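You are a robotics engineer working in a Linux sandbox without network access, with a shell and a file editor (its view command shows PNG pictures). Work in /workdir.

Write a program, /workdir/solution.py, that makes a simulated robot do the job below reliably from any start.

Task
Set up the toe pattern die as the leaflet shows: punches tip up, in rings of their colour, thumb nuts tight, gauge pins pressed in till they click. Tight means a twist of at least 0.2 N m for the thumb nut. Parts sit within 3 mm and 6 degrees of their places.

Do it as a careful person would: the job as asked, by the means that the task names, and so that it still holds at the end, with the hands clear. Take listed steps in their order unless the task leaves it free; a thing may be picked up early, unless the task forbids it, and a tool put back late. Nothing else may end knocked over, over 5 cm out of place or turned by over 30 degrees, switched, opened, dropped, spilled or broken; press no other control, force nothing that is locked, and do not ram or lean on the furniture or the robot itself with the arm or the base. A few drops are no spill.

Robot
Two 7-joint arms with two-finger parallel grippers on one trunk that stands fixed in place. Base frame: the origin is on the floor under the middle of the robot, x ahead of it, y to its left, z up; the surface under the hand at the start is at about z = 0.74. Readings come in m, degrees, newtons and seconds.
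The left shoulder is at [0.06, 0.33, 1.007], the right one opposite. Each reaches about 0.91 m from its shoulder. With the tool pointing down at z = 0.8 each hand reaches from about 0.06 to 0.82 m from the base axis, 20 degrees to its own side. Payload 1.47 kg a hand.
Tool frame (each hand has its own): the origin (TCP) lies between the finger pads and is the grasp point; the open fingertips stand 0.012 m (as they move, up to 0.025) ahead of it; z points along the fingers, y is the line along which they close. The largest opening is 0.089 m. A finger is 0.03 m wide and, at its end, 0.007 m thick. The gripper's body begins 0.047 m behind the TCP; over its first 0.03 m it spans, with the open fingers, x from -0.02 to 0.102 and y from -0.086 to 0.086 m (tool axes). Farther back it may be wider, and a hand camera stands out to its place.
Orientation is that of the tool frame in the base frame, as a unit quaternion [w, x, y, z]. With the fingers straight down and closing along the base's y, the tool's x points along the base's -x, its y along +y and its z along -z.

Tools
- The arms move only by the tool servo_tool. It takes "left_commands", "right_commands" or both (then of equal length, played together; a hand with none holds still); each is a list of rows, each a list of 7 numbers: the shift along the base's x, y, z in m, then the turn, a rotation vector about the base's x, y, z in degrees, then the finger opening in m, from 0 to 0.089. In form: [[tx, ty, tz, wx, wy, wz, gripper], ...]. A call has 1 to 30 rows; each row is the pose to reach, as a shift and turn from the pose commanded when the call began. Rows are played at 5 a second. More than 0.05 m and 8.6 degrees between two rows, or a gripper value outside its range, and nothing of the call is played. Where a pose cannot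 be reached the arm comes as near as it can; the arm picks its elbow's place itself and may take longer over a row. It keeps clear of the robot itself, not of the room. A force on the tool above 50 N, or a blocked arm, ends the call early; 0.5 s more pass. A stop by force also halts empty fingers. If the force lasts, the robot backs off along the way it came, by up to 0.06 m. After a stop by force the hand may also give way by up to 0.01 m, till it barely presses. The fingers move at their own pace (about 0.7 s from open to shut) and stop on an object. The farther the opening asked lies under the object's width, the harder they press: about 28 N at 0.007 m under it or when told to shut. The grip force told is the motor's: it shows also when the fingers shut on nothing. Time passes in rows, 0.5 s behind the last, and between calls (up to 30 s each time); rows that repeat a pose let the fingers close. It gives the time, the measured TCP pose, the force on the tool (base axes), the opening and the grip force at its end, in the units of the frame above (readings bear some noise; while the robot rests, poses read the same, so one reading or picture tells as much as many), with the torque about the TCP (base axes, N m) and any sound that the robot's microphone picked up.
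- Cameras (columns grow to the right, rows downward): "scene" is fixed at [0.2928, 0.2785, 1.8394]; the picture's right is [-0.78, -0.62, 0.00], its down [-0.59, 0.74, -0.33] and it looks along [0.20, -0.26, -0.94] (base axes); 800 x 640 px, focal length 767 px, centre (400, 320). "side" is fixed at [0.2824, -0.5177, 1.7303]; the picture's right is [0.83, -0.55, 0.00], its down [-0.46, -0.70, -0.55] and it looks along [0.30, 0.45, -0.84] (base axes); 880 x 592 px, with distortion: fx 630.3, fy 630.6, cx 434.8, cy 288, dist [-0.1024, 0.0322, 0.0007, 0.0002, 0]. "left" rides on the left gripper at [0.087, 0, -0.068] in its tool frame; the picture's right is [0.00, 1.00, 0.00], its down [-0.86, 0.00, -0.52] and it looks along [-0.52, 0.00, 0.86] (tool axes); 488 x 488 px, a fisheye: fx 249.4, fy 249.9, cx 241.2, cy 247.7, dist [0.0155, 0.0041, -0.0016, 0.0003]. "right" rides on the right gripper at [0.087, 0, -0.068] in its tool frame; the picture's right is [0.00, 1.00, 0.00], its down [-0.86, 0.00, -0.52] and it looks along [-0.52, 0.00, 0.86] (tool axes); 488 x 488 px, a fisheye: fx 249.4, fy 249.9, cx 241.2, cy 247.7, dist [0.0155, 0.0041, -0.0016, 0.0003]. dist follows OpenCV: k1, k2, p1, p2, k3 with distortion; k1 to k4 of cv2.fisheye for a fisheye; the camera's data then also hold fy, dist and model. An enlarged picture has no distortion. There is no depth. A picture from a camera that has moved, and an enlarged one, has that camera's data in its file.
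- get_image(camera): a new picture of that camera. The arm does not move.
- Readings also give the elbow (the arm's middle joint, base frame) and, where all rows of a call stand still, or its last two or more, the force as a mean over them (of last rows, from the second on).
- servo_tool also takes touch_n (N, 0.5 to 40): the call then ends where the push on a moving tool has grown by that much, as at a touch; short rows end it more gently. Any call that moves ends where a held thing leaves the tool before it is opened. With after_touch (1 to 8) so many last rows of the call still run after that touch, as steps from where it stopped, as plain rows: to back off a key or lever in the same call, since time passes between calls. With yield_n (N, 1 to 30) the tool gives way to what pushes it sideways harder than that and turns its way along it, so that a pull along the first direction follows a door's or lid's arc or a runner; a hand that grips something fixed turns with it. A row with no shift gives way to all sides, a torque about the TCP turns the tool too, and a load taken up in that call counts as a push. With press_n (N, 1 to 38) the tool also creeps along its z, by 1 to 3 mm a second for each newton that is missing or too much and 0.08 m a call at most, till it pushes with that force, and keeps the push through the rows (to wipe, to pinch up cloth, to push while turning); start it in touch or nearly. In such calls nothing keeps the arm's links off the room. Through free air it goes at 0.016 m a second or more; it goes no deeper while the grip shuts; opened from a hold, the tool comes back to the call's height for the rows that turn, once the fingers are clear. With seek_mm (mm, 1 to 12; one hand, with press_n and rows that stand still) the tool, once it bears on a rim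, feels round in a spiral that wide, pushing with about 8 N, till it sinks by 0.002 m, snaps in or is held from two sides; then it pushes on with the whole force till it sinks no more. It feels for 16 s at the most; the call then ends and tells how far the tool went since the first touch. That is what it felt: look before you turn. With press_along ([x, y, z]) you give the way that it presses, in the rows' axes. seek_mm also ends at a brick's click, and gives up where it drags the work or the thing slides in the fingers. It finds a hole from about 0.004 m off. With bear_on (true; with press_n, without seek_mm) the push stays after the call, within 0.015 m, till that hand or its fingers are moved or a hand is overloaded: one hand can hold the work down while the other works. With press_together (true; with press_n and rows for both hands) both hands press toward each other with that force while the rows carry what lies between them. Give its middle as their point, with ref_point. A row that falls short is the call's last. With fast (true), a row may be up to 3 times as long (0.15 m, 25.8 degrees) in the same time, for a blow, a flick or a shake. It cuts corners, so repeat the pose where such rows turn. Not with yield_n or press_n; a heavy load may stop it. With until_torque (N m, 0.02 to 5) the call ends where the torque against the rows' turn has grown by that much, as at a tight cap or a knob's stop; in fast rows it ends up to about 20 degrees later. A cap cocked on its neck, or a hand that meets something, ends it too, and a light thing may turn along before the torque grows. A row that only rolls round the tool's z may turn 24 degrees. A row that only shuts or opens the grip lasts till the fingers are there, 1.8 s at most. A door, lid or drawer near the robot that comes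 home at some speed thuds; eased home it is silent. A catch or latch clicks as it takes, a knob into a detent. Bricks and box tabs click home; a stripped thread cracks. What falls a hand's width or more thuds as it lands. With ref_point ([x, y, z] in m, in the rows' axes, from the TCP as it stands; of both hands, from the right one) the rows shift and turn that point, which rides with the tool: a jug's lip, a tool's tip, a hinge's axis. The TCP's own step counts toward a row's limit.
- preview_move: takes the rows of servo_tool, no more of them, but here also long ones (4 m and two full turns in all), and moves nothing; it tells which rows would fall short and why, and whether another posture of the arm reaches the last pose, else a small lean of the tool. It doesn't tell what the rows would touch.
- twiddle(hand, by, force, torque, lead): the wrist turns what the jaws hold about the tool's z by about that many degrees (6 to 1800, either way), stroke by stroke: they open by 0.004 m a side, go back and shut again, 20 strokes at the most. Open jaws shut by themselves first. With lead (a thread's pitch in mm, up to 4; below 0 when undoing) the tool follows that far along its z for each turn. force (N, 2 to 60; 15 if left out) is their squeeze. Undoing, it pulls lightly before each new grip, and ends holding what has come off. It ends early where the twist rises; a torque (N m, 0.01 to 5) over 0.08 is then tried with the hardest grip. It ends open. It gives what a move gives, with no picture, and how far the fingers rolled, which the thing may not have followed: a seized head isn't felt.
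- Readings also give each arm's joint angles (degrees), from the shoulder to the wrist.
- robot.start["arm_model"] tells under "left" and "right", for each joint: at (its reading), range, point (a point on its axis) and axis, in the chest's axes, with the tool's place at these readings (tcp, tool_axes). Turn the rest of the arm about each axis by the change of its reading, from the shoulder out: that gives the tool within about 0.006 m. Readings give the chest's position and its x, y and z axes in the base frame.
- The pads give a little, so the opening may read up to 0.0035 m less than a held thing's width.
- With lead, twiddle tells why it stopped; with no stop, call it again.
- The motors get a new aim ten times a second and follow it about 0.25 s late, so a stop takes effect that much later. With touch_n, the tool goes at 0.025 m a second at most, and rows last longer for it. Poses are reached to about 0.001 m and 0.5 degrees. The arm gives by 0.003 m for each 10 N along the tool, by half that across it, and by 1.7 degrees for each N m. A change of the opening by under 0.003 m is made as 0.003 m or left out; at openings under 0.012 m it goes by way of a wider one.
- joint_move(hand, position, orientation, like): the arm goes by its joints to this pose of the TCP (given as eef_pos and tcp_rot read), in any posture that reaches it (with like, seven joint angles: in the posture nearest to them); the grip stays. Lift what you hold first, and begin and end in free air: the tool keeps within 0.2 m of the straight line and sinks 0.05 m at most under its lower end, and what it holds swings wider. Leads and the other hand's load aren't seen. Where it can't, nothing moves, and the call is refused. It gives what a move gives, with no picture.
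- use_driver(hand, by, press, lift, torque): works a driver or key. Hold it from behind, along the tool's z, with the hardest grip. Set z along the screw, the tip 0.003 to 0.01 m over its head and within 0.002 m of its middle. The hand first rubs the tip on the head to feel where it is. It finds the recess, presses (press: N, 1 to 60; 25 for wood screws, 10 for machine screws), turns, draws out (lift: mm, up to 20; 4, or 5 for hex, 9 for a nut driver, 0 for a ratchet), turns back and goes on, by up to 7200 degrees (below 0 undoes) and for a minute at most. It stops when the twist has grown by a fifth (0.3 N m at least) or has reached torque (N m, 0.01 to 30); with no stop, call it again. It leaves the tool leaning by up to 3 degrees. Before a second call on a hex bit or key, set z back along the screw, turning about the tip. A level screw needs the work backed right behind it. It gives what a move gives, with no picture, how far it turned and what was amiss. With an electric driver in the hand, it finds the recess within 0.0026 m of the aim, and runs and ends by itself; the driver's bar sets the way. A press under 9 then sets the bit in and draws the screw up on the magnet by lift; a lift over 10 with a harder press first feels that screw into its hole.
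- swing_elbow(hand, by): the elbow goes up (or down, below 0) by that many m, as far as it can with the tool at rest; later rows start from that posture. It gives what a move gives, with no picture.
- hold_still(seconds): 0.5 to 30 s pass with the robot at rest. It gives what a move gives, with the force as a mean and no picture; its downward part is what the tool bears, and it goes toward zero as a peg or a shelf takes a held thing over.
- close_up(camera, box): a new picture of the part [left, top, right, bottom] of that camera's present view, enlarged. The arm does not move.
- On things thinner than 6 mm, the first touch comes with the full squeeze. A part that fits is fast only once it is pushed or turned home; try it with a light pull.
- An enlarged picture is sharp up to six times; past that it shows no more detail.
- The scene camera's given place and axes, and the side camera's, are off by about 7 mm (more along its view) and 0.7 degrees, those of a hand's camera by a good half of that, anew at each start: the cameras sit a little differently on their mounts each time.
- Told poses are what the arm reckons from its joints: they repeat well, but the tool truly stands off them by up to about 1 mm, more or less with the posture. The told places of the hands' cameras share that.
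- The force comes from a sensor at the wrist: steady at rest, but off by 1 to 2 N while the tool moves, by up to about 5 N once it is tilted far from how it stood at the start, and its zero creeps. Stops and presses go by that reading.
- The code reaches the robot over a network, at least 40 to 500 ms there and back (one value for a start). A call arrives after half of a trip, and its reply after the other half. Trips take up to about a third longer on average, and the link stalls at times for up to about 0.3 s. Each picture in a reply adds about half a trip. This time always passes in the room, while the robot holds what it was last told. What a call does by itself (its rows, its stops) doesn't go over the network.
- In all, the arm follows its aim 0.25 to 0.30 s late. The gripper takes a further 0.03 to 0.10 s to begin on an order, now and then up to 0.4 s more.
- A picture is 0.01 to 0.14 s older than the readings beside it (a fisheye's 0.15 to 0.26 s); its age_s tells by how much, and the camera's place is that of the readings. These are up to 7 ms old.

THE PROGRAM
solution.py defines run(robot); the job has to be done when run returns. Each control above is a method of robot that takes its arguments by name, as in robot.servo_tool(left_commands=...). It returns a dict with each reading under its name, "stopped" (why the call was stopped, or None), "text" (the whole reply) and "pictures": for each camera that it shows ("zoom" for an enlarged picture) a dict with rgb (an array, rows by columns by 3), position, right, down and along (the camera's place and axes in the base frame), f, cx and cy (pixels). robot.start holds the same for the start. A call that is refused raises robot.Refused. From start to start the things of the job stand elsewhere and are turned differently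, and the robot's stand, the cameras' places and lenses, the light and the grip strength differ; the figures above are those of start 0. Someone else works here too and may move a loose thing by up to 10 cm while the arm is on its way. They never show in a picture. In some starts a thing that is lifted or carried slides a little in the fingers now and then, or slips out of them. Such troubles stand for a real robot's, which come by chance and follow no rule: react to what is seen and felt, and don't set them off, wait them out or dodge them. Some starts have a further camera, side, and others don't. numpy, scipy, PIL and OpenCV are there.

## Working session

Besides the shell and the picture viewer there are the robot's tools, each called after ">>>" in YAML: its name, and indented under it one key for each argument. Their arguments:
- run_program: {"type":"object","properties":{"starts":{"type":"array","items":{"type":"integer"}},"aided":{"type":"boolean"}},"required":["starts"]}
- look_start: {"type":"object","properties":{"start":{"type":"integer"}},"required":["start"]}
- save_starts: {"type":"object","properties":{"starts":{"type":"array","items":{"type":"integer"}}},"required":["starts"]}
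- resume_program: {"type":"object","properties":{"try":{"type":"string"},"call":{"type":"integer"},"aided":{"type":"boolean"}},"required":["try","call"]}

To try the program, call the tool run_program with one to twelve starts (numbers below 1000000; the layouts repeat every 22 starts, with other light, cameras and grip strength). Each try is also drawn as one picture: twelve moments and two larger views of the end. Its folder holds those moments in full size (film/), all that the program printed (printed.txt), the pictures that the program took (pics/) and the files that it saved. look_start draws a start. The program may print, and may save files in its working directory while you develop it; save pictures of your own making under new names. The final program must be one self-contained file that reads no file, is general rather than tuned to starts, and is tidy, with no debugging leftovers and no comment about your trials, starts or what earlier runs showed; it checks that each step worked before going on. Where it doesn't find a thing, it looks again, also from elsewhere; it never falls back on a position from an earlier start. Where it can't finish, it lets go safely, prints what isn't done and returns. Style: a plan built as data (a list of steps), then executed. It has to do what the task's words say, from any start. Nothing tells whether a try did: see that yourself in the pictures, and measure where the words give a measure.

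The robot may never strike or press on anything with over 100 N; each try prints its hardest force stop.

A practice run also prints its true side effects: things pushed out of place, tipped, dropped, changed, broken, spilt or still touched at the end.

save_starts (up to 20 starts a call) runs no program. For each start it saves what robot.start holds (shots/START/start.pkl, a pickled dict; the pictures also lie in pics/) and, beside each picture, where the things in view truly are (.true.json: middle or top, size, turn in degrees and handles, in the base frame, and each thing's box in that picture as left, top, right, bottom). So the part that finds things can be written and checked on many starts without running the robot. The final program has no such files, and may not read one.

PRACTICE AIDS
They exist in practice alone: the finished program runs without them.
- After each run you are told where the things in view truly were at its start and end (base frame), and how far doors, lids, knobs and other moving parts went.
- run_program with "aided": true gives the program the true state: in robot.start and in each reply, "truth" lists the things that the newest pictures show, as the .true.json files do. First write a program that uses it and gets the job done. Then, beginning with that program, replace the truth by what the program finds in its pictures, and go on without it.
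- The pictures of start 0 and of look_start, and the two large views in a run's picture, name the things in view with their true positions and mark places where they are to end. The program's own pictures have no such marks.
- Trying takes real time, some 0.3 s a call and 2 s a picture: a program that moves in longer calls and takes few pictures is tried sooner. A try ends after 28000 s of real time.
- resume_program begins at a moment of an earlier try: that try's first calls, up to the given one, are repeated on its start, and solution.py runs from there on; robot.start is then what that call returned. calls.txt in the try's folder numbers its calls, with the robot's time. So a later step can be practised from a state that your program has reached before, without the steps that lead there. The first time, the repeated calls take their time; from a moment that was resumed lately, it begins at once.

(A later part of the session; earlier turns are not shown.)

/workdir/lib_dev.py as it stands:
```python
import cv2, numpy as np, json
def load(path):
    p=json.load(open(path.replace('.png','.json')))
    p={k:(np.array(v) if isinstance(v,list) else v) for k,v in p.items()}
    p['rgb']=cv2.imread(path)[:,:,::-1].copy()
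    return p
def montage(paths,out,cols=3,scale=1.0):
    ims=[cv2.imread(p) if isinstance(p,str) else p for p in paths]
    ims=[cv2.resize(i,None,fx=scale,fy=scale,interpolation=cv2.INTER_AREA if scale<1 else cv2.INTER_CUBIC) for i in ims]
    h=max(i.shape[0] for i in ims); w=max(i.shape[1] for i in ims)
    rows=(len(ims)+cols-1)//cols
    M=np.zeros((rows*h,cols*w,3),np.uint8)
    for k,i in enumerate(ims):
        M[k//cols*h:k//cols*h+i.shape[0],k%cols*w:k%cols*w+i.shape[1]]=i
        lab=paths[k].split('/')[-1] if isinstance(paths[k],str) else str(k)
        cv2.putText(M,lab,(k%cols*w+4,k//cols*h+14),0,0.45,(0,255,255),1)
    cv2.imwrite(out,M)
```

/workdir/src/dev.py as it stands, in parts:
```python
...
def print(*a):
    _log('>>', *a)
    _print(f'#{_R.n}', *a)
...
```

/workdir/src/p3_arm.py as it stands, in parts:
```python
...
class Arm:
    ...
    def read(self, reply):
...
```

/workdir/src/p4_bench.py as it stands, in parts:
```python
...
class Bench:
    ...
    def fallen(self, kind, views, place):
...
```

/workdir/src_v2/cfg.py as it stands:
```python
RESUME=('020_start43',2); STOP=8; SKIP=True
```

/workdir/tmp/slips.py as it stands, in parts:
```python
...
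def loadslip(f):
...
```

```bash
cd /workdir && cat src/p4_search.py src/p5_planner.py
```

```text
# ---------------------------------------------------------------- finding a part that fell

SEARCH = 76


# A way to rest: a stance at any of some yaws, the tilts that uneven ground may add, and how finely it is sought.
Way = namedtuple("Way", "stance yaws tilts spacing")


def ways_to_rest(kind):
    def both_ways(*angles):
        return (0, *angles, *np.negative(angles))

    if kind in PLATES:
        return [Way(UPRIGHT, range(0, 180, 3), list(product(both_ways(3, 6, 9, 12, 16, 22), both_ways(8, 16, 24))), 4)]
    tilts = both_ways(4, 10, 17, 25, 33) if kind in STANDING_IN_BLOCK else [0]
    return [Way(UPRIGHT, [0], [(0, 0)], 1), Way(LYING, range(0, 360, 10), list(product([0], tilts)), 2),
            *[Way(FLIPPED, [0], [(0, 0)], 1)] * (kind == "thumb nut")]


def resting_poses(shape, yaw, way, places, relief):
    """For each place (x, y), the pose with the shape's middle there and as low as the relief lets it sink."""
    turns = np.array([at(yaw=yaw) @ motion((0, 0, 0, *tilt, 0)) @ way.stance @ at(z=-shape.height / 2) for tilt in way.tilts])
    bearings = np.array([apply(turn, shape.bearings) for turn in turns], np.float32)
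    ground = relief[cell_of(places[:, None] + bearings[0, :, :2])]
    heights = np.array([(ground - points[:, 2]).max(1) for points in bearings])
    lowest = (heights.T + 0.02 * abs(np.array(way.tilts)).sum(1)).argmin(1)
    poses = turns[lowest]
    poses[:, :3, 3] += np.column_stack([places, heights[lowest, np.arange(len(places))]])
    return poses


def edge_field(view, blur):
    """The picture's structure tensor, which tells for any direction how clearly an edge runs in it."""
    smooth = cv2.GaussianBlur(np.sqrt(view.rgb + 8), None, 0.8)
    du, dv = (cv2.Sobel(smooth, -1, *axis) / 8 for axis in ((1, 0), (0, 1)))
    field = np.dstack([(a * b).sum(-1) for a, b in ((du, du), (du, dv), (dv, dv))])
    field = cv2.GaussianBlur(field / (field[..., :1] + field[..., 2:] + 0.01), None, blur)
    field[[0, -1]] = field[:, [0, -1]] = 0
    return field


def edge_scores(view, field, shape, poses):
    """How well the outline at each of some poses, which are much alike, lies along edges."""
    middle = poses[len(poses) // 2]
    points, tangents = shape.outline(apply(inverse(middle), view.pose[:3, 3]))
    points, tangents = (a[::1 + len(a) // 70] for a in (points, tangents))
    u, v = view.trace(apply(middle, points), tangents @ middle[:3, :3].T)[1].T
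    local = (inverse(view.pose) @ poses).astype(np.float32)
    pixels = view.pixels(points.astype(np.float32) @ local[:, :3, :3].transpose(0, 2, 1) + local[:, None, :3, 3])
    return (sample(field, pixels) * np.column_stack([u * u - v * v, 4 * u * v, v * v - u * u])).sum(-1).mean(1)


def likely_poses(shape, way, views, place, relief):
    """The poses near the place in which the shape may best rest in that way, going by the edges in the views."""
    offsets = np.stack(np.mgrid[-SEARCH:SEARCH + 1:way.spacing, -SEARCH:SEARCH + 1:way.spacing], -1)
    fields = [edge_field(view, 0.35 * way.spacing / view.pixel_size(np.r_[place, TABLE])) for view in views]
    rated = []
    for yaw in way.yaws:
        poses = resting_poses(shape, yaw, way, place + offsets.reshape(-1, 2), relief).reshape(*offsets.shape[:2], 4, 4)
        patch, score = 17 if len(way.yaws) == 1 else 39, 0
        for view, field in zip(views, fields):
            scores = np.zeros(offsets.shape[:2], np.float32)
            for row, column in product(range(0, len(scores), patch), repeat=2):
                part = np.s_[row:row + patch, column:column + patch]
                scores[part].flat = edge_scores(view, field, shape, poses[part].reshape(-1, 4, 4))
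            score = score + scores + 2 * cv2.dilate(scores, np.ones((3, 3)))
        peaks = score == cv2.dilate(score, np.ones((9, 9)))
        rated += [(score[peaks][k], poses[peaks][k]) for k in np.argsort(-score[peaks])[:6]]
    return [pose for _, pose in sorted(rated, key=lambda pair: -pair[0])[:6 if len(way.yaws) == 1 else 14]]


def sighting(shape, views, guess):
    """A guessed pose made to fit all views, with the support that they give it, the weaker one counting most."""
    plate, level = isinstance(shape, Slab), abs(np.sin(np.radians(2 * tilt_of(guess)))) < 0.01
    loose = 1 if plate or not level else 0.2
    searches = [(4, 4, 0, 0, 0, 2), (0, 0, 4, 3, 8, 0)] if plate else [(2, 2, 0, 0, 0, 6 * (45 < tilt_of(guess) < 135))]
    pose = fit(views, shape, guess, (3, 3, 4 * loose, 4 * loose * plate, 5 * loose, 5), *searches).pose
    fits = [fit([view], shape, pose, (1, 1, 0.1, 0.5, 0.5, 1)) for view in views]
    supports = [found.support * min(found.shown / 50, 1) for found in fits]
    return Fit(pose, (min(supports) + np.mean(supports)) / 2, sum(found.shown for found in fits))

# ---------------------------------------------------------------- choosing how to hold and set a part

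# A goal is a place for a part: its resting poses there, all as good as each other; how high over them the part may
# be let go and where it starts to go in; the thing that the place is measured from; how far the tool may lean.
Goal = namedtuple("Goal", "poses drop mouth guide most_lean push", defaults=[0])
Grip = namedtuple("Grip", "style cost gap tool")
Grasp = namedtuple("Grasp", "cost arm thing grip")
Setting = namedtuple("Setting", "cost pose drop")
LOOK_HEIGHT, HOVER = 45, 25
LEANS = (0, 2, 4, *range(7, 56, 4), -2, -4, *range(-7, -36, -4))


def open_gap(width):
    return width + (16 if width > 10 else 12)


def release_gap(width):
    return width + (8 if width > 10 else 5)


def headings(kind):
    return (-90, 90) if kind in PLATES else range(0, 360, 15)


def turned_round(kind, pose):
    """The poses in which a part looks as it does in this one."""
    return np.array([pose @ at(yaw=heading - headings(kind)[0]) for heading in headings(kind)])


@lru_cache(maxsize=None)
def grips(kind):
    """The ways to hold a part, as tool poses in its own frame. Those of one style differ only in heading."""
    shape, bite = SHAPES[kind], HANDLING[kind].bite
    styles = []
    offsets = (0,) if kind in PLATES else (0, -5, 5)
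    for lean, depth, offset in product(LEANS, {bite, min(bite, shape.height - 1.2)}, offsets):
        tips = tool_pose((0, 0, shape.height - depth), 0, lean)
        styles.append((abs(offset) / 5 + bite - depth, shape.width,
                       tips @ at(np.clip(lean / 4, -11, 11) + offset, 0, -finger_length(shape.width))))
    if kind == "punch holder":
        # Held across two opposite edges, it stays level in a hand that reaches farther by leaning sideways.
        across, roll = np.hypot(shape.width, shape.height), np.degrees(np.arctan2(shape.height, shape.width))
        styles += [(10, across, tool_pose((0, 0, shape.height / 2), 0, 0, side * roll) @ at(z=6 - finger_length(across)))
                   for side in (-1, 1)]
    return [Grip(style, cost, gap, at(yaw=heading) @ tool)
            for style, (cost, gap, tool) in enumerate(styles) for heading in headings(kind)]


def strain(bench, arm, tools, lift):
    """How awkward each tool pose is for the arm, there and lifted; infinite where it is out of the arm's range."""
    spare = np.minimum(arm.spare_reach(tools), arm.spare_reach(tools, lift))
    winding = arm.winding(tools)
    able = (spare > 0) & (winding < 160) & (arm.outward * (tools[..., 1, 3] - bench.middle()[1]) > -190)
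    return np.where(able, (180 - tilt_of(tools)) / 4 + winding / 40 + np.maximum(12 - spare, 0) / 2, np.inf)


def best_setting(bench, arm, thing, hold, gap, goal, budget=np.inf):
    """The best way to set a part, held so, on the goal; None where the hand has no room or reach."""
    tools = goal.poses @ inverse(hold)
    costs = np.where(180 - tilt_of(tools) <= goal.most_lean, strain(bench, arm, tools, goal.mouth + HOVER), np.inf)
    best = None
    for k in np.argsort(costs):
        for drop in np.linspace(0, goal.drop, 1 + int(np.ceil(goal.drop / 3))):
            if costs[k] + drop / 2 >= budget:
                break
            room = bench.clearance(raised(tools[k], drop), release_gap(gap), [thing])
            if room > 0.8:
                room = min(room, bench.clearance(raised(tools[k], drop), gap, [thing]))
            cost = costs[k] + drop / 2 + 3 * max(0, 2.5 - room)
            if room > 0.8 and cost < budget:
                best, budget = Setting(cost, goal.poses[k], drop), cost
    return best


def best_grasp(bench, arms, things, goal, final):
    """The best grasp on one of the things that also lets it be set on the goal; None where there is none."""
    ways = []
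    for thing, arm in product(things, arms):
        costs = strain(bench, arm, thing.pose @ np.array([grip.tool for grip in grips(thing.kind)]), LOOK_HEIGHT)
        costs += apart(thing.pose, at(*arm.shoulder)) / 200
        ways += [Grasp(cost + grip.cost, arm, thing, grip) for cost, grip in zip(costs, grips(thing.kind))
                 if cost < np.inf and not (final and grip.gap > thing.shape.width)]
    best, budget, settings = None, np.inf, {}
    for cost, arm, thing, grip in sorted(ways, key=lambda way: way.cost):
        if cost >= budget:
            break
        if (arm, grip.style) not in settings:
            settings[arm, grip.style] = best_setting(bench, arm, thing, inverse(grip.tool), grip.gap, goal, budget - cost)
        setting, room = settings[arm, grip.style], np.inf
        if not setting or cost + setting.cost >= budget:
            continue
        for height, gap in ((0, open_gap(grip.gap)), (0, grip.gap), (25, open_gap(grip.gap))):
            if room > 0.5:
                room = min(room, bench.clearance(raised(thing.pose @ grip.tool, height), gap, [thing]))
        cost += setting.cost + 3 * max(0, 2.5 - room)
        if room > 0.5 and cost < budget:
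            best, budget = Grasp(cost, arm, thing, grip), cost
    return best


def stopovers(bench, thing):
    """Free places within easy reach on which to put the thing down, the roomiest first."""
    block, rack, y = bench.one("block"), bench.one("rack"), bench.middle()[1]
    if thing.kind in STANDING_IN_BLOCK:
        places = [block.pose @ at(*slot, SLOT_FLOOR) for slot in bench.holes] if block else []
        drop, mouth, guide = 6, 13, block
    else:
        places = [at(x, y + offset, TABLE) for x in range(440, 640, 30) for offset in range(-150, 151, 30)]
        places += [rack.pose @ at(0, 0, 20)] if rack and thing.kind in PLATES else []
        drop, mouth, guide = 3, 0, None
    points, rated = box_points(thing.shape.low, thing.shape.high, 10), []
    for place in places:
        under = [thing, guide] + (bench.all("rack", "rail") if place[2, 3] > TABLE else [])
        room = bench.room(apply(place, points), np.zeros(len(points)), under)
        if room > 12:
            rated.append((apart(place, at(500, y)) / 20 - room - 2 * (place[2, 3] - TABLE), place))
    return [Goal(turned_round(thing.kind, place), drop, mouth, guide, 70)
            for _, place in sorted(rated, key=lambda pair: pair[0])[:4]]


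def choose_move(bench, arms, things, goal):
    """A grasp and where it takes the part: to the goal, or else to a stopover from which it can get there."""
    grasp = best_grasp(bench, arms, things, goal, True)
    if grasp:
        return grasp, goal
    for thing in things:
        for stopover in stopovers(bench, thing):
            grasp = best_grasp(bench, arms, [thing], stopover, False)
            if grasp and best_grasp(bench, arms, [Thing(thing.kind, stopover.poses[0])], goal, True):
                return grasp, stopover
    raise Setback(f"the hands cannot get at the {things[0].kind}")


def best_stance(bench, arms, thing, depth, gap):
    """An arm and the most upright tool pose that brings the fingertips to that depth under the middle of a part's top."""
    point = thing.pose[:3, 3] + (0, 0, thing.shape.height - depth)
    for lean in range(45):
        # Fingers that push while they lean do it with their lowest edge.
        tips = at(0 if gap else min(3 * lean, 10), 0, -finger_length(gap))
        tools = {arm: tool_pose(point, arm.bearing(thing.pose), lean) @ tips for arm in arms}
        arm = max(arms, key=lambda arm: arm.spare_reach(tools[arm]))
        if arm.spare_reach(tools[arm], 8) > (4 if gap else 10):
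            return arm, tools[arm]
    raise Setback(f"the {thing.kind} is out of reach")
```

```bash
cd /workdir && cat src/p6_job.py src/p7_main.py src/dev.py src/devrun.py src/cfg.py
```

```text
# ---------------------------------------------------------------- the job

class Job:
    CRUISE = TABLE + 108
    VIEWPOINTS = [(0, 0, 0), (100, -90, -30), (-40, -130, 20), (110, 50, -20)]
    TAPS = [(0, 0), (-1, 0), (1, 0), (0, 1), (0, -1), (-2, 0), (2, 0)]
    ATTEMPTS = 6

    def __init__(self, robot):
        self.robot = robot
        self.arms = [Arm(robot, "left"), Arm(robot, "right")]
        self.bench = Bench()

    # ---- getting about

    def lifted(self, arm, tool):
        """The tool pose, raised till the hand and its load pass over everything on the bench."""
        points = hand_points(round(arm.gap))[0]
        if arm.load:
            points = np.vstack([points, apply(arm.hold, box_points(arm.load.shape.low, arm.load.shape.high, 100))])
        return arm.drawn_in(raised(tool, max(0, self.CRUISE - apply(tool, points)[:, 2].min())))

    def cross(self, arm, goal, opening=None):
        """Up, across and down to the goal, drawing back on the way where the leaflet is too near."""
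        gap = arm.gap if opening is None else opening
        start, end = self.lifted(arm, arm.aimed), self.lifted(arm, goal)
        stride, skip = 30 if arm.load else 45, [thing for thing in self.bench.things if thing.kind != "leaflet"]
        if not np.allclose(start, arm.aimed, atol=1):
            arm.move(start, stride=stride, rest=0)
        for back in (0, 50, 100, 150):
            middle = [shifted(start, (-back, 0, 0)), shifted(end, (-back, 0, 0))] if back else []
            route = arm.route([*middle, end], stride - 3)
            if min(self.bench.clearance(pose, gap, skip) for pose in route) > 0:
                break
        arm.mind_posture(route, self.bench.middle()[1] + Bench.LEFT_WALL - 30)
        arm.move(*route, goal, opening=opening, stride=stride)

    def park(self, arm, viewpoint=(0, 0, 0)):
        """Takes the hand out of the other's way, to where its camera overlooks the bench."""
        middle = self.bench.middle()[1] if self.bench.one("die") else -10
        place = np.array((490, middle + 270, 1040) if arm.side == "left" else (460, middle - 320, 1040))
        tool = tool_pose(place + np.multiply(viewpoint, (1, arm.outward, 1)), 0, 30)
        if not np.allclose(tool, arm.aimed, atol=5):
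            self.cross(arm, tool, None if arm.load else 89)

    def travel(self, arm, goal, opening=None):
        for other in self.arms:
            if other is not arm:
                self.park(other)
        self.cross(arm, goal, opening)

    def back_off(self, arm):
        """Takes the push off the hand, loosens empty fingers and draws the hand straight up."""
        if arm.force[2] > 10:
            arm.move(raised(arm.pose, 3), rest=0)
        if not arm.load:
            arm.grip(min(arm.gap + 5, 89))
        arm.unlock_elbow()
        if arm.pose[2, 3] < self.CRUISE + 25:
            arm.move(arm.drawn_in(raised(arm.aimed, LOOK_HEIGHT)), stride=10)

    # ---- looking

    def overlook(self, attempt):
        """Whole pictures of the bench from both hands; each attempt looks from elsewhere."""
        for arm in self.arms:
            self.park(arm, self.VIEWPOINTS[attempt % len(self.VIEWPOINTS)])
        return [arm.look() for arm in self.arms]

    def look_round(self, place):
        """Two enlarged pictures of the bench round a place (x, y), from opposite sides."""
        spot, views = at(*place, TABLE), []
        arm = min(self.arms, key=lambda arm: apart(spot, at(*arm.shoulder)))
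        for turn in sorted((-90, 90), key=lambda turn: abs(arm.bearing(spot) + turn - arm.aim[3])):
            tool = arm.drawn_in(tool_pose((*place, TABLE + 160), arm.bearing(spot) + turn))
            while self.bench.clearance(tool, 89) < 10:
                tool = shifted(tool, 0.05 * (arm.shoulder - tool[:3, 3]))
            self.travel(arm, tool, 89)
            views.append(arm.zoom(Slab(150, 150, 40), spot, 0))
        return views

    def calibrate(self, arm):
        """Finds how the hand's camera truly sits, from views of the die with the wrist turned."""
        die = self.bench.one("die")
        bearing = arm.bearing(die.pose)
        above = arm.drawn_in(tool_pose(die.pose[:3, 3] + (-20, 0, 185), 0))[:3, 3]
        poses = [tool_pose(above, bearing + turn) for turn in (-100, 0, 100)]
        views = []
        for tool in poses + [tool_pose(above + (-60, 0, 10), bearing, 20)]:
            self.travel(arm, tool, 89)
            views.append(arm.zoom(die.shape, die.pose, 22))
        correction, pose, good = calibration(views, die.shape, die.pose)
        if good < 3:
            raise Setback(f"the {arm.side} camera did not see the die well")
        arm.correction, die.pose, die.doubt = correction, levelled(pose, TABLE), 0.0

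    def find_die(self, attempt):
        bench = self.bench
        bench.things = []
        bench.find_slab("die", "blue", [TABLE], self.overlook(attempt), True)
        if not bench.one("die"):
            raise Setback("the die is not in sight")
        for arm in self.arms:
            self.calibrate(arm)
        die = bench.one("die").pose
        bench.things += [Thing("stud", die @ STUD_LINE @ at(*place)) for place in STUDS]
        bench.things += [Thing("lug", die @ at(-7.5, y), 1) for y in (-138, 138)]

    def survey(self, attempt):
        """Finds anew all that is not yet on the die, and looks from elsewhere while something is missing."""
        bench = self.bench
        bench.forget([thing for thing in bench.loose("block", *HANDLING) if not bench.lies_on(thing, "die")])
        for viewpoint in range(attempt, attempt + 3):
            views = self.overlook(viewpoint)
            bench.find_leaflet(views)
            if not bench.one("block"):
                bench.find_slab("block", "wood", [TABLE], views, bench.free_cells("die", "rack"))
            bench.find_plates(views)
            bench.find_rings(self.arms, views)
            if not bench.lacks("leaflet", "block", *PLATES, *LYING_LOOSE):
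                break
        block, arm = bench.one("block"), self.arms[1]
        if block:
            self.travel(arm, arm.drawn_in(block.pose @ tool_pose((5, 0, 150), 0)), 89)
            bench.stock_block(arm)

    def examine(self, arm, thing, kinds, doubts, *searches):
        """Measures a part as the best fitting of the kinds, from other sides too where need be. Tells whether it is there."""
        here, centre = arm.aimed, at(*thing.pose[:3, 3])
        for turn in (0, 40, -40):
            if turn:
                self.travel(arm, arm.drawn_in(raised(centre @ at(yaw=turn) @ inverse(centre) @ here, 25)))
            view = self.bench.close_view(arm, thing, 6 + max(searches[0][:3]))
            fits = {kind: fit([view], SHAPES[kind], thing.pose, doubts, *searches) for kind in kinds}
            kind = max(fits, key=lambda kind: fits[kind].support)
            if fits[kind].support > 0.55:
                thing.kind, thing.pose, thing.doubt = kind, fits[kind].pose, 0.3
                return True
        self.bench.forget([thing])
        return False

    # ---- taking a part

    def take(self, grasp):
        """Looks closely at the part and grips it. Tells whether it did; it doesn't where the look calls for a new choice."""
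        bench, (_, arm, thing, grip) = self.bench, grasp
        kind, expected = thing.kind, thing.pose
        self.travel(arm, raised(expected @ grip.tool, LOOK_HEIGHT), open_gap(grip.gap))
        if bench.lies_on(thing, "block"):
            bench.follow_block(arm)
            if not self.examine(arm, thing, RINGS if kind in RINGS else [kind], (1, 1, 0.3, 0.5, 0.5, 0), (3.5, 3.5, 0, 0, 0, 0)):
                return False
            bench.holes.add(min(SLOTS, key=lambda slot: apart(bench.one("block").pose @ at(*slot), thing.pose)))
        elif not self.examine(arm, thing, [kind], (5, 5, 0.3, 0.2, 0.2, 3 * (kind in PLATES)),
                              (11, 11, 0, 0, 0, 4 * (kind in PLATES))):
            raise Setback(f"the {kind} is not where it was")
        if thing.kind != kind or apart(thing.pose, expected) > 5:
            return False
        tool = thing.pose @ grip.tool
        arm.move(*([] if apart(arm.aimed, tool) < 8 else [raised(tool, LOOK_HEIGHT)]), raised(tool, 22), rest=0)
        if not arm.feel(tool, 5, stride=5):
            raise Setback(f"the fingers met something beside the {kind}")
        arm.grip(0)
        if abs(arm.gap + 1 - grip.gap) > 3:
            raise Setback(f"the fingers missed the {kind}")
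        arm.load, arm.hold = thing, inverse(arm.pose) @ thing.pose
        arm.hold[1, 3] -= apply(arm.hold, (0, 0, thing.shape.height / 2))[1]
        bench.forget([thing])
        arm.move(raised(arm.aimed, 22), stride=8, rest=0)
        return True

    # ---- putting it down

    def measure_load(self, arm):
        """Finds how the part lies in the fingers."""
        thing = arm.load
        if thing.kind in PLATES:
            turn, thing.pose = np.eye(4), arm.pose @ arm.hold
            found = self.bench.measure(arm, thing, (1, 3, 2, 3, 0.7, 0.7), (0, 6, 6, 6, 0, 0), (2, 0, 0, 0, 0, 1))
        else:
            turn = at(yaw=np.degrees(np.arctan2(arm.hold[1, 0], -arm.hold[1, 1])))
            thing.pose = arm.pose @ arm.hold @ turn
            found = self.bench.measure(arm, thing, (0.7, 1, 2.5, 1, 4, 0), (0, 2.5, 12, 0, 0, 0), (0, 0, 0, 2, 14, 0))
        if found.support > 0.55:
            # One view tells depth poorly, so a part that has not clearly slid keeps its height.
            pose, ray = found.pose, found.pose[:3, 3] - arm.eye[:3, 3]
            slide = pose[2, 3] - thing.pose[2, 3]
            if thing.kind in STANDING_IN_BLOCK and abs(slide) < 2:
                pose = shifted(pose, -ray * slide / ray[2])
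            arm.hold = inverse(arm.pose) @ pose @ inverse(turn)

    def sight(self, arm, goal, pose):
        """Where a pose that belongs to the goal lies, going by a look at the goal's guide from the hand."""
        if not goal.guide:
            return pose
        self.bench.things.append(arm.load)
        found = self.bench.measure(arm, goal.guide, (2, 2, 0.5, 0.2, 0.2, 1), (2.5, 2.5, 0, 0, 0, 0))
        self.bench.forget([arm.load])
        return found.pose @ inverse(goal.guide.pose) @ pose if found.support > 0.5 else pose

    def let_down(self, arm, goal, target, drop):
        """Lowers the part to drop over the target, tapping round for the way in. Tells whether it got deep enough."""
        def tool(height, offset):
            return shifted(target, apply(at(yaw=heading_of(arm.pose)), (*offset, height))) @ inverse(arm.hold)

        if not arm.feel(tool(goal.mouth + 4, (0, 0)), 6, stride=5):
            raise Setback(f"something is in the way of the {arm.load.kind}")
        for offset in self.TAPS:
            arm.move(tool(goal.mouth + 3, offset), stride=10)
            arm.feel(tool(drop, offset), 5)
            if (arm.pose @ arm.hold)[2, 3] - target[2, 3] < goal.drop + 1.5 or not goal.guide:
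                return True
        return False

    def put(self, arm, goal):
        """Sets the held part on the goal, lets go and sees that it rests there."""
        thing = arm.load
        for _ in range(3):
            setting = best_setting(self.bench, arm, thing, arm.hold, arm.gap, goal)
            if not setting:
                raise Setback(f"the hand has no room to set the {thing.kind} down")
            self.travel(arm, raised(setting.pose, goal.mouth + HOVER) @ inverse(arm.hold))
            self.measure_load(arm)
            target = self.sight(arm, goal, setting.pose)
            if self.let_down(arm, goal, target, setting.drop):
                break
        else:
            raise Setback(f"the {thing.kind} does not go in")
        if goal.push:
            thing.clicked = arm.push(arm.hold[:3, 3], target[:3, 3] + (0, 0, setting.drop - 2), goal.push)
        arm.load, thing.pose = None, setting.pose
        self.bench.things.append(thing)
        arm.grip(release_gap(arm.gap))
        self.confirm(arm, thing, setting.pose, goal.mouth, goal.mouth if goal.push else 2)

    def confirm(self, arm, thing, pose, leeway, slack=2):
        """Lifts the hand and sees that the part is at the pose. It is sought up to leeway higher, and passes up to slack."""
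        arm.move(arm.drawn_in(raised(arm.aimed, LOOK_HEIGHT)))
        thing.pose, plate = pose, thing.kind in PLATES
        if not self.examine(arm, thing, [thing.kind], (0.7, 0.7, 4, 1, 1, 0.7 * plate), (2, 2, min(leeway, 14), 0, 0, 0)):
            raise Setback(f"the {thing.kind} is not where it was put")
        if leeway:
            if thing.pose[2, 3] - pose[2, 3] > slack:
                raise Setback(f"the {thing.kind} stands too high")
            thing.pose, thing.doubt = pose, 0.0

    # ---- the steps

    def seat(self, step, height):
        return self.bench.one("die").pose @ STUD_LINE @ at(*step.place, height)

    def bring(self, step):
        """Brings a part to rest at the step's place."""
        bench, handling = self.bench, HANDLING[step.kind]
        goal = Goal(turned_round(step.kind, self.seat(step, handling.rest)), handling.drop - handling.rest,
                    handling.mouth - handling.rest, bench.one(handling.guide), 36, handling.push)
        for _ in range(10):
            things = bench.loose(step.kind)
            if not things:
                raise Setback(f"no {step.kind} is in sight")
            things = [thing for thing in things if bench.lies_on(thing, "die")] or things
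            grasp, place = choose_move(bench, self.arms, things, goal)
            if self.take(grasp):
                self.put(grasp.arm, place)
                if place is goal:
                    grasp.thing.step = step
                    return
        raise Setback(f"the {step.kind} could not be brought to its place")

    def stand_over(self, thing, depth, gap):
        """Brings the best placed hand over a part on the die, and gives the arm and the tool's pose at the part."""
        arm, tool = best_stance(self.bench, self.arms, thing, depth, gap)
        self.travel(arm, arm.drawn_in(raised(tool, LOOK_HEIGHT)), open_gap(thing.shape.width))
        expected = thing.pose
        if not self.examine(arm, thing, [thing.kind], (0.7, 0.7, 4, 1, 1, 0), (2, 2, 11, 0, 0, 0)):
            raise Setback(f"the {thing.kind} is not where it was put")
        top = (0, 0, thing.shape.height)
        return arm, shifted(tool, apply(thing.pose, top) - apply(expected, top))

    def screw_tight(self, nut, seat):
        arm, tool = self.stand_over(nut, 13, nut.shape.width)
        arm.move(raised(tool, 16))
        if not arm.feel(tool, 5):
            raise Setback("the fingers met something beside the thumb nut")
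        if not any(arm.screw(1800, TWIST) >= TIGHT for _ in range(6)):
            raise Setback("the thumb nut does not come tight")
        self.confirm(arm, nut, seat, 9)

    def press_home(self, pin, seat):
        """Pushes on the head of a pin that has not yet clicked, with shut fingers."""
        if pin.clicked:
            return
        arm, tool = self.stand_over(pin, 0, 0)
        head, proud = apply(pin.pose, (0, 0, pin.shape.height)), pin.pose[2, 3] - seat[2, 3]
        arm.move(raised(tool, 10), opening=0, rest=4)
        pin.clicked = arm.push(apply(inverse(tool), head), head - (0, 0, proud + 5), 34)
        self.confirm(arm, pin, seat, 11)
        if not pin.clicked and proud > 1:
            raise Setback("the gauge pin did not click")

    def do(self, step):
        if not any(thing.step is step for thing in self.bench.things):
            self.bring(step)
        if step.finish:
            thing = next(thing for thing in self.bench.things if thing.step is step)
            getattr(self, step.finish)(thing, self.seat(step, HANDLING[step.kind].seat))

    # ---- setbacks

    def free_hands(self):
        """Draws the hands back and puts down what they hold."""
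        for arm in sorted(self.arms, key=lambda arm: arm.pose[2, 3]):
            self.back_off(arm)
            if arm.load:
                goals = [goal for goal in stopovers(self.bench, arm.load)
                         if best_setting(self.bench, arm, arm.load, arm.hold, arm.gap, goal)]
                if not goals:
                    raise Setback(f"there is no place to put the {arm.load.kind} down")
                self.put(arm, goals[0])

    def persist(self, action):
        """Runs action(attempt) till it meets no setback. Tells whether it got through."""
        for attempt in range(self.ATTEMPTS):
            try:
                if attempt:
                    self.free_hands()
                action(attempt)
                return True
            except (Setback, self.robot.Refused) as setback:
                print("Setback:", setback)
        return False

    def carry_out(self, step):
        def action(attempt):
            if attempt:
                self.survey(attempt - 1)
            self.do(step)
        return self.persist(action)

    def withdraw(self, _):
        for arm in self.arms:
            self.park(arm)


def run(robot):
    job, steps = Job(robot), list(PLAN)
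    if job.persist(job.find_die) and job.persist(job.survey):
        while steps and job.carry_out(steps[0]):
            steps.pop(0)
    if steps:
        job.persist(lambda _: job.free_hands())
    job.persist(job.withdraw)
    for step in steps:
        print(f"Not done: the {step.kind} at {step.place}")
    if not steps:
        print("The die is set up.")


# ================================================================ development harness
import pickle as _pickle, time as _time, os as _os, traceback as _tb

class _Proxy:
    def __init__(s, robot, n=0):
        s._r, s.n, s.start, s.Refused = robot, n, robot.start, robot.Refused
        s.t = robot.start.get('time', 0); s.truth = robot.start.get('truth')
    def __getattr__(s, name):
        f = getattr(s._r, name)
        def call(**kw):
            t = _time.time()
            r = f(**kw); s.n += 1; s.t = r.get('time', s.t); s.truth = r.get('truth') or s.truth
            h = 'left' if ('left_commands' in kw or kw.get('hand') == 'left' or kw.get('camera') == 'left') else 'right'
            opts = {k: v for k, v in kw.items() if not k.endswith('_commands')}
            if name in ('close_up', 'get_image'):
                _log(f'  #{s.n} {name} {opts}')
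            else:
                extra = [l for l in r['text'].split('\n') if l.strip() and not l.startswith(('left_', 'right_', 'chest', 'time', 'left joints', 'right joints'))]
                rows = kw.get(h + '_commands', [])
                _log(f"  #{s.n} t{s.t:.0f} {name[:5]} {h[0]} {len(rows)} {opts or ''} p{np.round(np.array(r[h+'_eef_pos'])*1e3,1).tolist()} g{r[h+'_finger_gap']*1e3:.1f} F{r[h+'_wrist_force']} j{[int(v) for v in r[h+'_joint angles']]} ey{r[h+'_elbow'][1]:.2f} {extra or ''}")
            return r
        return call

_LOG = open('log.txt', 'w')
def _log(*a):
    _LOG.write(' '.join(str(x) for x in a) + '\n'); _LOG.flush()
_print = print
def print(*a):
    _log('>>', *a)
    _print(f'#{_R.n}', *a)
_R = None
def _p6(M):
    return np.round(np.r_[M[:3, 3], Rotation.from_matrix(M[:3, :3]).as_rotvec(degrees=True)], 2).tolist()
_fit, _nfit = fit, [0]
_QUIET = [False]
def fit(views, shape, guess, doubts, *searches):
    out = _fit(views, shape, guess, doubts, *searches); view = views[0]
    if _QUIET[0]: return out
    name = next((k for k, v in SHAPES.items() if v is shape), '?'); _nfit[0] += 1
    tag = f"f{_R.n:04d}_{_nfit[0]:03d}_{name.replace(' ', '_')}"
    _log(f'    {tag} sup {out.support:.2f}/{out.shown} at {np.round(out.pose[:3,3],2).tolist()} yaw {yaw_of(out.pose):.2f} d {_p6(inverse(guess) @ out.pose)}')
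    im = np.ascontiguousarray(view.picture['rgb'][..., ::-1])
    for P, c in ((guess, (255, 128, 0)), (out.pose, (0, 0, 255))):
        pts, _ = shown_outline(view, shape, P)
        if len(pts):
            for u in view.project(apply(P, pts)):
                cv2.circle(im, (int(u[0] * 16), int(u[1] * 16)), 12, c, -1, cv2.LINE_AA, 4)
    cv2.imwrite(tag + '.jpg', im, [cv2.IMWRITE_JPEG_QUALITY, 85])
    pic = dict(view.picture); pic['rgb'] = cv2.imencode('.jpg', np.ascontiguousarray(pic['rgb']), [cv2.IMWRITE_JPEG_QUALITY, 97, cv2.IMWRITE_JPEG_SAMPLING_FACTOR, cv2.IMWRITE_JPEG_SAMPLING_FACTOR_444])[1]
    _pickle.dump(dict(pic=pic, corr=inverse(view.told) @ view.pose, screens=view.screens, kind=name, guess=guess, doubts=doubts, searches=searches, out=tuple(out)), open(tag + '.pkl', 'wb'))
    return out
_move = Arm.move
def _move2(self, *a, **k):
    try:
        return _move(self, *a, **k)
    finally:
        _log('      aim err', np.round(self.coordinates(self.pose, self.aim[3]) - self.aim, 1).tolist())
Arm.move = _move2

_choose = choose_move
def choose_move(bench, arms, things, goal):
    t = _time.process_time()
    g, p = _choose(bench, arms, things, goal)
    _log(f'  -- choose {g.thing.kind} at {np.round(g.thing.pose[:3,3],1).tolist()} {g.arm.side} att {np.round(attitude_of(g.thing.pose @ g.grip.tool)).tolist()} cost {g.cost:.1f} {"" if p is goal else "STOPOVER " + str(np.round(p.poses[0][:3,3]).tolist())} cpu {_time.process_time()-t:.1f}')
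    return g, p
_setting = Job.let_down
def _let_down(self, arm, goal, target, drop):
    _log(f'  -- let_down target {np.round(target[:3,3],2).tolist()} drop {drop:.1f} att {np.round(attitude_of(target @ inverse(arm.hold)),1).tolist()} hold {_p6(arm.hold)}')
    return _setting(self, arm, goal, target, drop)
Job.let_down = _let_down
_survey = Job.survey
def _survey2(self, attempt):
    try:
        return _survey(self, attempt)
    finally:
        for t in self.bench.things:
            _log(f'      {t.kind} {np.round(t.pose[:3,3],1).tolist()} yaw {yaw_of(t.pose):.1f} {"placed" if t.step else ""}')
Job.survey = _survey2

def _plain(o, memo):
    if id(o) in memo: return ('@ref', id(o))
    if isinstance(o, (Job, Arm, Bench, Thing, Linkage)):
        memo[id(o)] = 1
        return ('@obj', id(o), type(o).__name__, {k: _plain(v, memo) for k, v in vars(o).items() if k != 'robot'})
    if isinstance(o, Step): return ('@step', PLAN.index(o))
    if isinstance(o, list): return [_plain(v, memo) for v in o]
    return o
def _build(o, memo, robot):
    if isinstance(o, tuple) and o and isinstance(o[0], str):
        if o[0] == '@ref': return memo[o[1]]
        if o[0] == '@step': return PLAN[o[1]]
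        if o[0] == '@obj':
            x = memo[o[1]] = object.__new__(globals()[o[2]])
            for k, v in o[3].items(): setattr(x, k, _build(v, memo, robot))
            if o[2] in ('Arm', 'Job'): x.robot = robot
            return x
    if isinstance(o, list): return [_build(v, memo, robot) for v in o]
    return o
def _save(job, k):
    _pickle.dump((_R.n, _plain(job, {})), open(f'state{k:02d}.pkl', 'wb'))
    _log(f'==== state {k} at call {_R.n}, real {_time.time()-_T0:.0f} s, cpu {_time.process_time():.0f} s')
_T0 = _time.time()
class _Skip(Exception): pass
_play = Arm.play
def _play2(self, *a, **k):
    try:
        return _play(self, *a, **k)
    except Setback as e:
        if SKIP and 'slipped' in str(e):
            print(e, np.round(self.pose[:3, 3]).tolist()); raise _Skip(str(e)[4:str(e).index(' slipped')], self.pose.copy())
        raise
Arm.play = _play2
def _capture(job, tag, kind, place):
    _R.truth = []
    views = job.look_round(place)
    out = []
    for k, v in enumerate(views):
        pic = dict(v.picture); pic['rgb'] = cv2.imencode('.png', np.ascontiguousarray(pic['rgb']))[1]
        cv2.imwrite(f'{tag}_{k}.jpg', np.ascontiguousarray(v.picture['rgb'][..., ::-1]))
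        out.append(dict(pic=pic, corr=inverse(v.told) @ v.pose, screens=v.screens))
    _pickle.dump(dict(views=out, kind=kind, place=place, things=[(t.kind, t.pose, t.doubt, bool(t.step)) for t in job.bench.things], truth=_R.truth), open(tag + '.pkl', 'wb'))
def run(robot):
    global _R
    _R = robot = _Proxy(robot)
    try:
        if RESUME:
            robot.n, st = _pickle.load(open(f'/workdir/runs/{RESUME[0]}/state{RESUME[1]:02d}.pkl', 'rb'))
            job, k = _build(st, {}, robot), RESUME[1]
        else:
            job, k = Job(robot), 0
            if not (job.persist(job.find_die) and job.persist(job.survey)):
                return
        while k < min(STOP, len(PLAN)):
            _save(job, k)
            try:
                if not job.carry_out(PLAN[k]):
                    job.persist(lambda _: job.free_hands())
                    break
            except _Skip as e:
                _save(job, 50 + k); job.free_hands(); _capture(job, f'slip{k:02d}', e.args[0], e.args[1][:2, 3])
                _log('skipped', k)
                if PLAN[k].kind in PLATES and k < 2: break
            k += 1
        _save(job, k)
        if k >= len(PLAN) or k < STOP:
            job.persist(job.withdraw)
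        print('DONE' if k == len(PLAN) else f'ENDED at step {k}', f't={robot.t:.0f}')
    except Exception:
        print(_tb.format_exc()[-700:])
RESUME=None; STOP=30; SKIP=True
```

```bash
cd /workdir && cat tmp/slips.py tmp/s3.py tmp/dropexp.py && ls tmp/find | wc -l && ls tmp/find | grep -i small | head -40; python3 - <<'E'
import json,glob
f=sorted(glob.glob('shots/3/pics/*scene*.true.json'))[0]
d=json.load(open(f))
print([ (t.get('name'), t.get('size')) for t in (d if isinstance(d,list) else d.get('things',d))])
E
```

```text
import sys,pickle,glob; sys.path.insert(0,'.')
from lib_dev import *
import os
exec(''.join(open(f).read() for f in sorted(glob.glob('src/p[1-9]*.py'))))
def p6(M): return np.round(np.r_[M[:3, 3], Rotation.from_matrix(M[:3, :3]).as_rotvec(degrees=True)], 2)
def loadslip(f):
    d=pickle.load(open(f,'rb')); vs=[]
    for v in d['views']:
        p=dict(v['pic']); p['rgb']=cv2.imdecode(p['rgb'],1); vs.append(View(p,v['corr'],v['screens']))
    d['views']=vs; b=Bench()
    for k,pose,doubt,placed in d['things']:
        t=Thing(k,pose,doubt); t.step=PLAN[0] if placed else None; b.things.append(t)
    d['bench']=b; d['f']=f
    name={'spring':'urethane spring'}.get(d['kind'],d['kind'])
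    known=[apply(t.pose,(0,0,t.shape.height/2)) for t in b.all(d['kind'])]
    d['strays']=[(np.array(t['centre'])*1e3,t.get('tilt',0),t['yaw']) for t in d['truth'] if t['name']==name and all(np.linalg.norm(np.array(t['centre'])*1e3-k)>5 for k in known)]
    return d
def crop(v,p,r=45,size=200):
    c=v.project(np.array([p]))[0]; s=r/v.pixel_size(p)
    M=np.array([[size/2/s,0,size/2-c[0]*size/2/s],[0,size/2/s,size/2-c[1]*size/2/s]])
    return cv2.warpAffine(np.ascontiguousarray(v.picture['rgb'][...,::-1]),M,(size,size),flags=cv2.INTER_CUBIC)
exec(open('/workdir/tmp/slips.py').read())
import time
fs=sorted(glob.glob(sys.argv[3]+'/slip*.pkl'))[int(sys.argv[1])::int(sys.argv[2])]
for f in fs:
    d=loadslip(f); sh=SHAPES[d['kind']]
    t=time.time(); L=d['bench'].fallen(d['kind'],d['views'],d['place']); t=time.time()-t
    st=[s for s in d['strays'] if (abs(s[0][:2]-d['place'])<SEARCH+3).all()]
    def lab(F):
        c=apply(F.pose,(0,0,sh.height/2))
        m=[k for k,s in enumerate(st) if np.linalg.norm(s[0]-c)<4]
        return f"{F.support:.2f}{'*' if m else ' '}t{tilt_of(F.pose):.0f}z{c[2]:.0f}",c
    out=[];cs=[]
    for F in L:
        l,c=lab(F)
        if all(np.linalg.norm(c-x)>6 for x in cs): out.append(l); cs.append(c)
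    print(f[14:18],f[-6:-4],d['kind'][:7],f'{t:.0f}s',[f'{s[0][2]:.0f}' for s in st],'  '.join(out[:4]),flush=True)
    ims=[]
    for v in d['views']:
        im=np.ascontiguousarray(v.picture['rgb'][...,::-1])
        for u in v.project(apply(L[0].pose,sh.outline(apply(inverse(L[0].pose),v.pose[:3,3]))[0])): cv2.circle(im,(int(u[0]*16),int(u[1]*16)),12,(0,0,255),-1,cv2.LINE_AA,4)
        v.picture['rgb']=im[...,::-1]; ims.append(crop(v,cs[0],max(30,sh.high[1]*1.2,sh.height*.7),130))
    im=np.hstack(ims); cv2.putText(im,f"{f[14:18]}/{f[-6:-4]} {out[0]}",(4,124),0,0.42,(0,255,255),1); cv2.imwrite(f'tmp/find/{d["kind"][:2]}_{f[5:8]}_{f[14:18]}_{f[-6:-4]}.png',im)

_log('cwd', _os.getcwd())
_m = re.search(r'start(\d+)', _os.getcwd())
DROP = True
if DROP:
    _rng = np.random.default_rng()
    _take = Job.take
    def _take2(self, grasp):
        grasp.arm.fuse = None
        ok = _take(self, grasp)
        if ok and _rng.random() < (0.7 if grasp.thing.kind not in ('backing plate', 'punch holder') else 0.0):
            grasp.arm.fuse = _rng.random()
        return ok
    Job.take = _take2
    _play3 = Arm.play
    def _play4(self, aims, **k):
        if self.load and getattr(self, 'fuse', None) is not None and len(aims) > 6:
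            n = int(self.fuse * (len(aims) - 2)); self.fuse = None
            start, back = self.aim, self.aimed[:3, :3].T
            aims = (aims + aims[-1:] * 3)[:n + 3]
            rows = [[*(aim[:3] - start[:3]) / 1000, *Rotation.from_matrix(pose_of(aim)[:3, :3] @ back).as_rotvec(degrees=True), 0 if i < n else min(89, self.gap + 6) / 1000] for i, aim in enumerate(aims)]
            self.read(self.robot.servo_tool(**{self.side + "_commands": np.array(rows).tolist()}))
            self.take_aim(); self.opening = self.gap
            kind, self.load = self.load.kind, None
            _log("drop", kind, np.round(self.pose[:3, 3]).tolist())
            raise _Skip(kind, self.pose.copy())
        return _play3(self, aims, **k)
    Arm.play = _play4
    def _carry(self, step):
        try:
            if step.kind in ('thumb nut',): self.bring(step)
            else: self.do(step)
        except Setback as e:
            print('gave up', e)
            try:
                self.free_hands()
            except Setback as e:
                for arm in self.arms:
                    if arm.load:
                        arm.load = None; arm.grip(40)
            self.persist(self.survey)
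        return True
    Job.carry_out = _carry
95
[('backing plate', [0.196, 0.056, 0.004]), ('punch holder', [0.196, 0.056, 0.018]), ('stripper plate', [0.196, 0.056, 0.006]), ('large punch', [0.008, 0.008, 0.04]), ('medium punch', [0.008, 0.008, 0.04]), ('medium punch', [0.008, 0.008, 0.04]), ('medium punch', [0.008, 0.008, 0.04]), ('medium punch', [0.008, 0.008, 0.04]), ('small punch', [0.008, 0.008, 0.04]), ('small punch', [0.008, 0.008, 0.04]), ('small punch', [0.008, 0.008, 0.04]), ('small punch', [0.008, 0.008, 0.04]), ('small punch', [0.008, 0.008, 0.04]), ('small punch', [0.008, 0.008, 0.04]), ('urethane spring', [0.021, 0.021, 0.016]), ('urethane spring', [0.021, 0.021, 0.016])]
```

```bash
cd /workdir && ls tmp/find | grep '^sm' | wc -l && python3 - <<'E'
import cv2,glob,numpy as np
fs=sorted(glob.glob('tmp/find/sm_*.png'))
ims=[cv2.imread(f) for f in fs][:32]
while len(ims)%4: ims.append(np.zeros_like(ims[0]))
cv2.imwrite('tmp/a.png',np.vstack([np.hstack(ims[i:i+4]) for i in range(0,len(ims),4)]))
E
python3 - <<'E'
import json,glob
for s in (3,7):
  names=set()
  for f in glob.glob(f'/workdir/shots/{s}/pics/*.true.json'):
    d=json.load(open(f))
    names|={t.get('name') for t in (d if isinstance(d,list) else d.get('things',d))}
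  print(names)
E
```

```text
30
{'urethane spring', 'stripper plate', 'medium punch', 'backing plate', 'large punch', 'punch holder', 'small punch'}
{'urethane spring', 'stripper plate', 'medium punch', 'backing plate', 'large punch', 'punch holder', 'small punch'}
```

View /workdir/tmp/a.png

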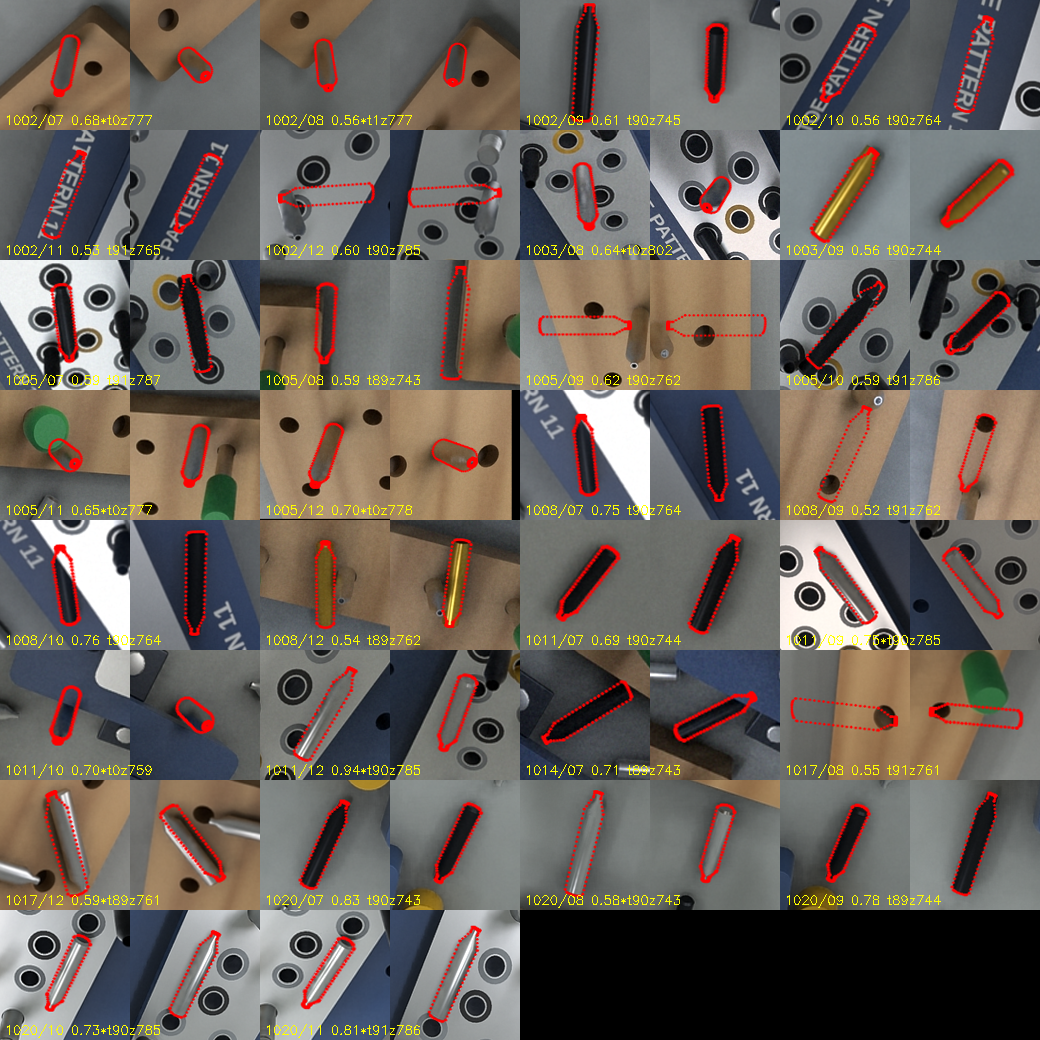

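```bash
cd /workdir && export OMP_NUM_THREADS=1 && cat > tmp/s4.py <<'E'
exec(open('/workdir/tmp/slips.py').read())
fs=sorted(glob.glob(sys.argv[3]+'/slip*.pkl'))[int(sys.argv[1])::int(sys.argv[2])]
os.makedirs('tmp/cand',exist_ok=True)
for f in fs:
    d=loadslip(f)
    L=d['bench'].fallen(d['kind'],d['views'],d['place'])
    pickle.dump((f,[tuple(x) for x in L]),open('tmp/cand/'+f[5:].replace('/','_'),'wb'))
E
(timeout 560 python3 tmp/s4.py 0 2 'runs/024*' & timeout 560 python3 tmp/s4.py 1 2 'runs/024*' ; wait); ls tmp/cand | wc -l
```

```text
95
```

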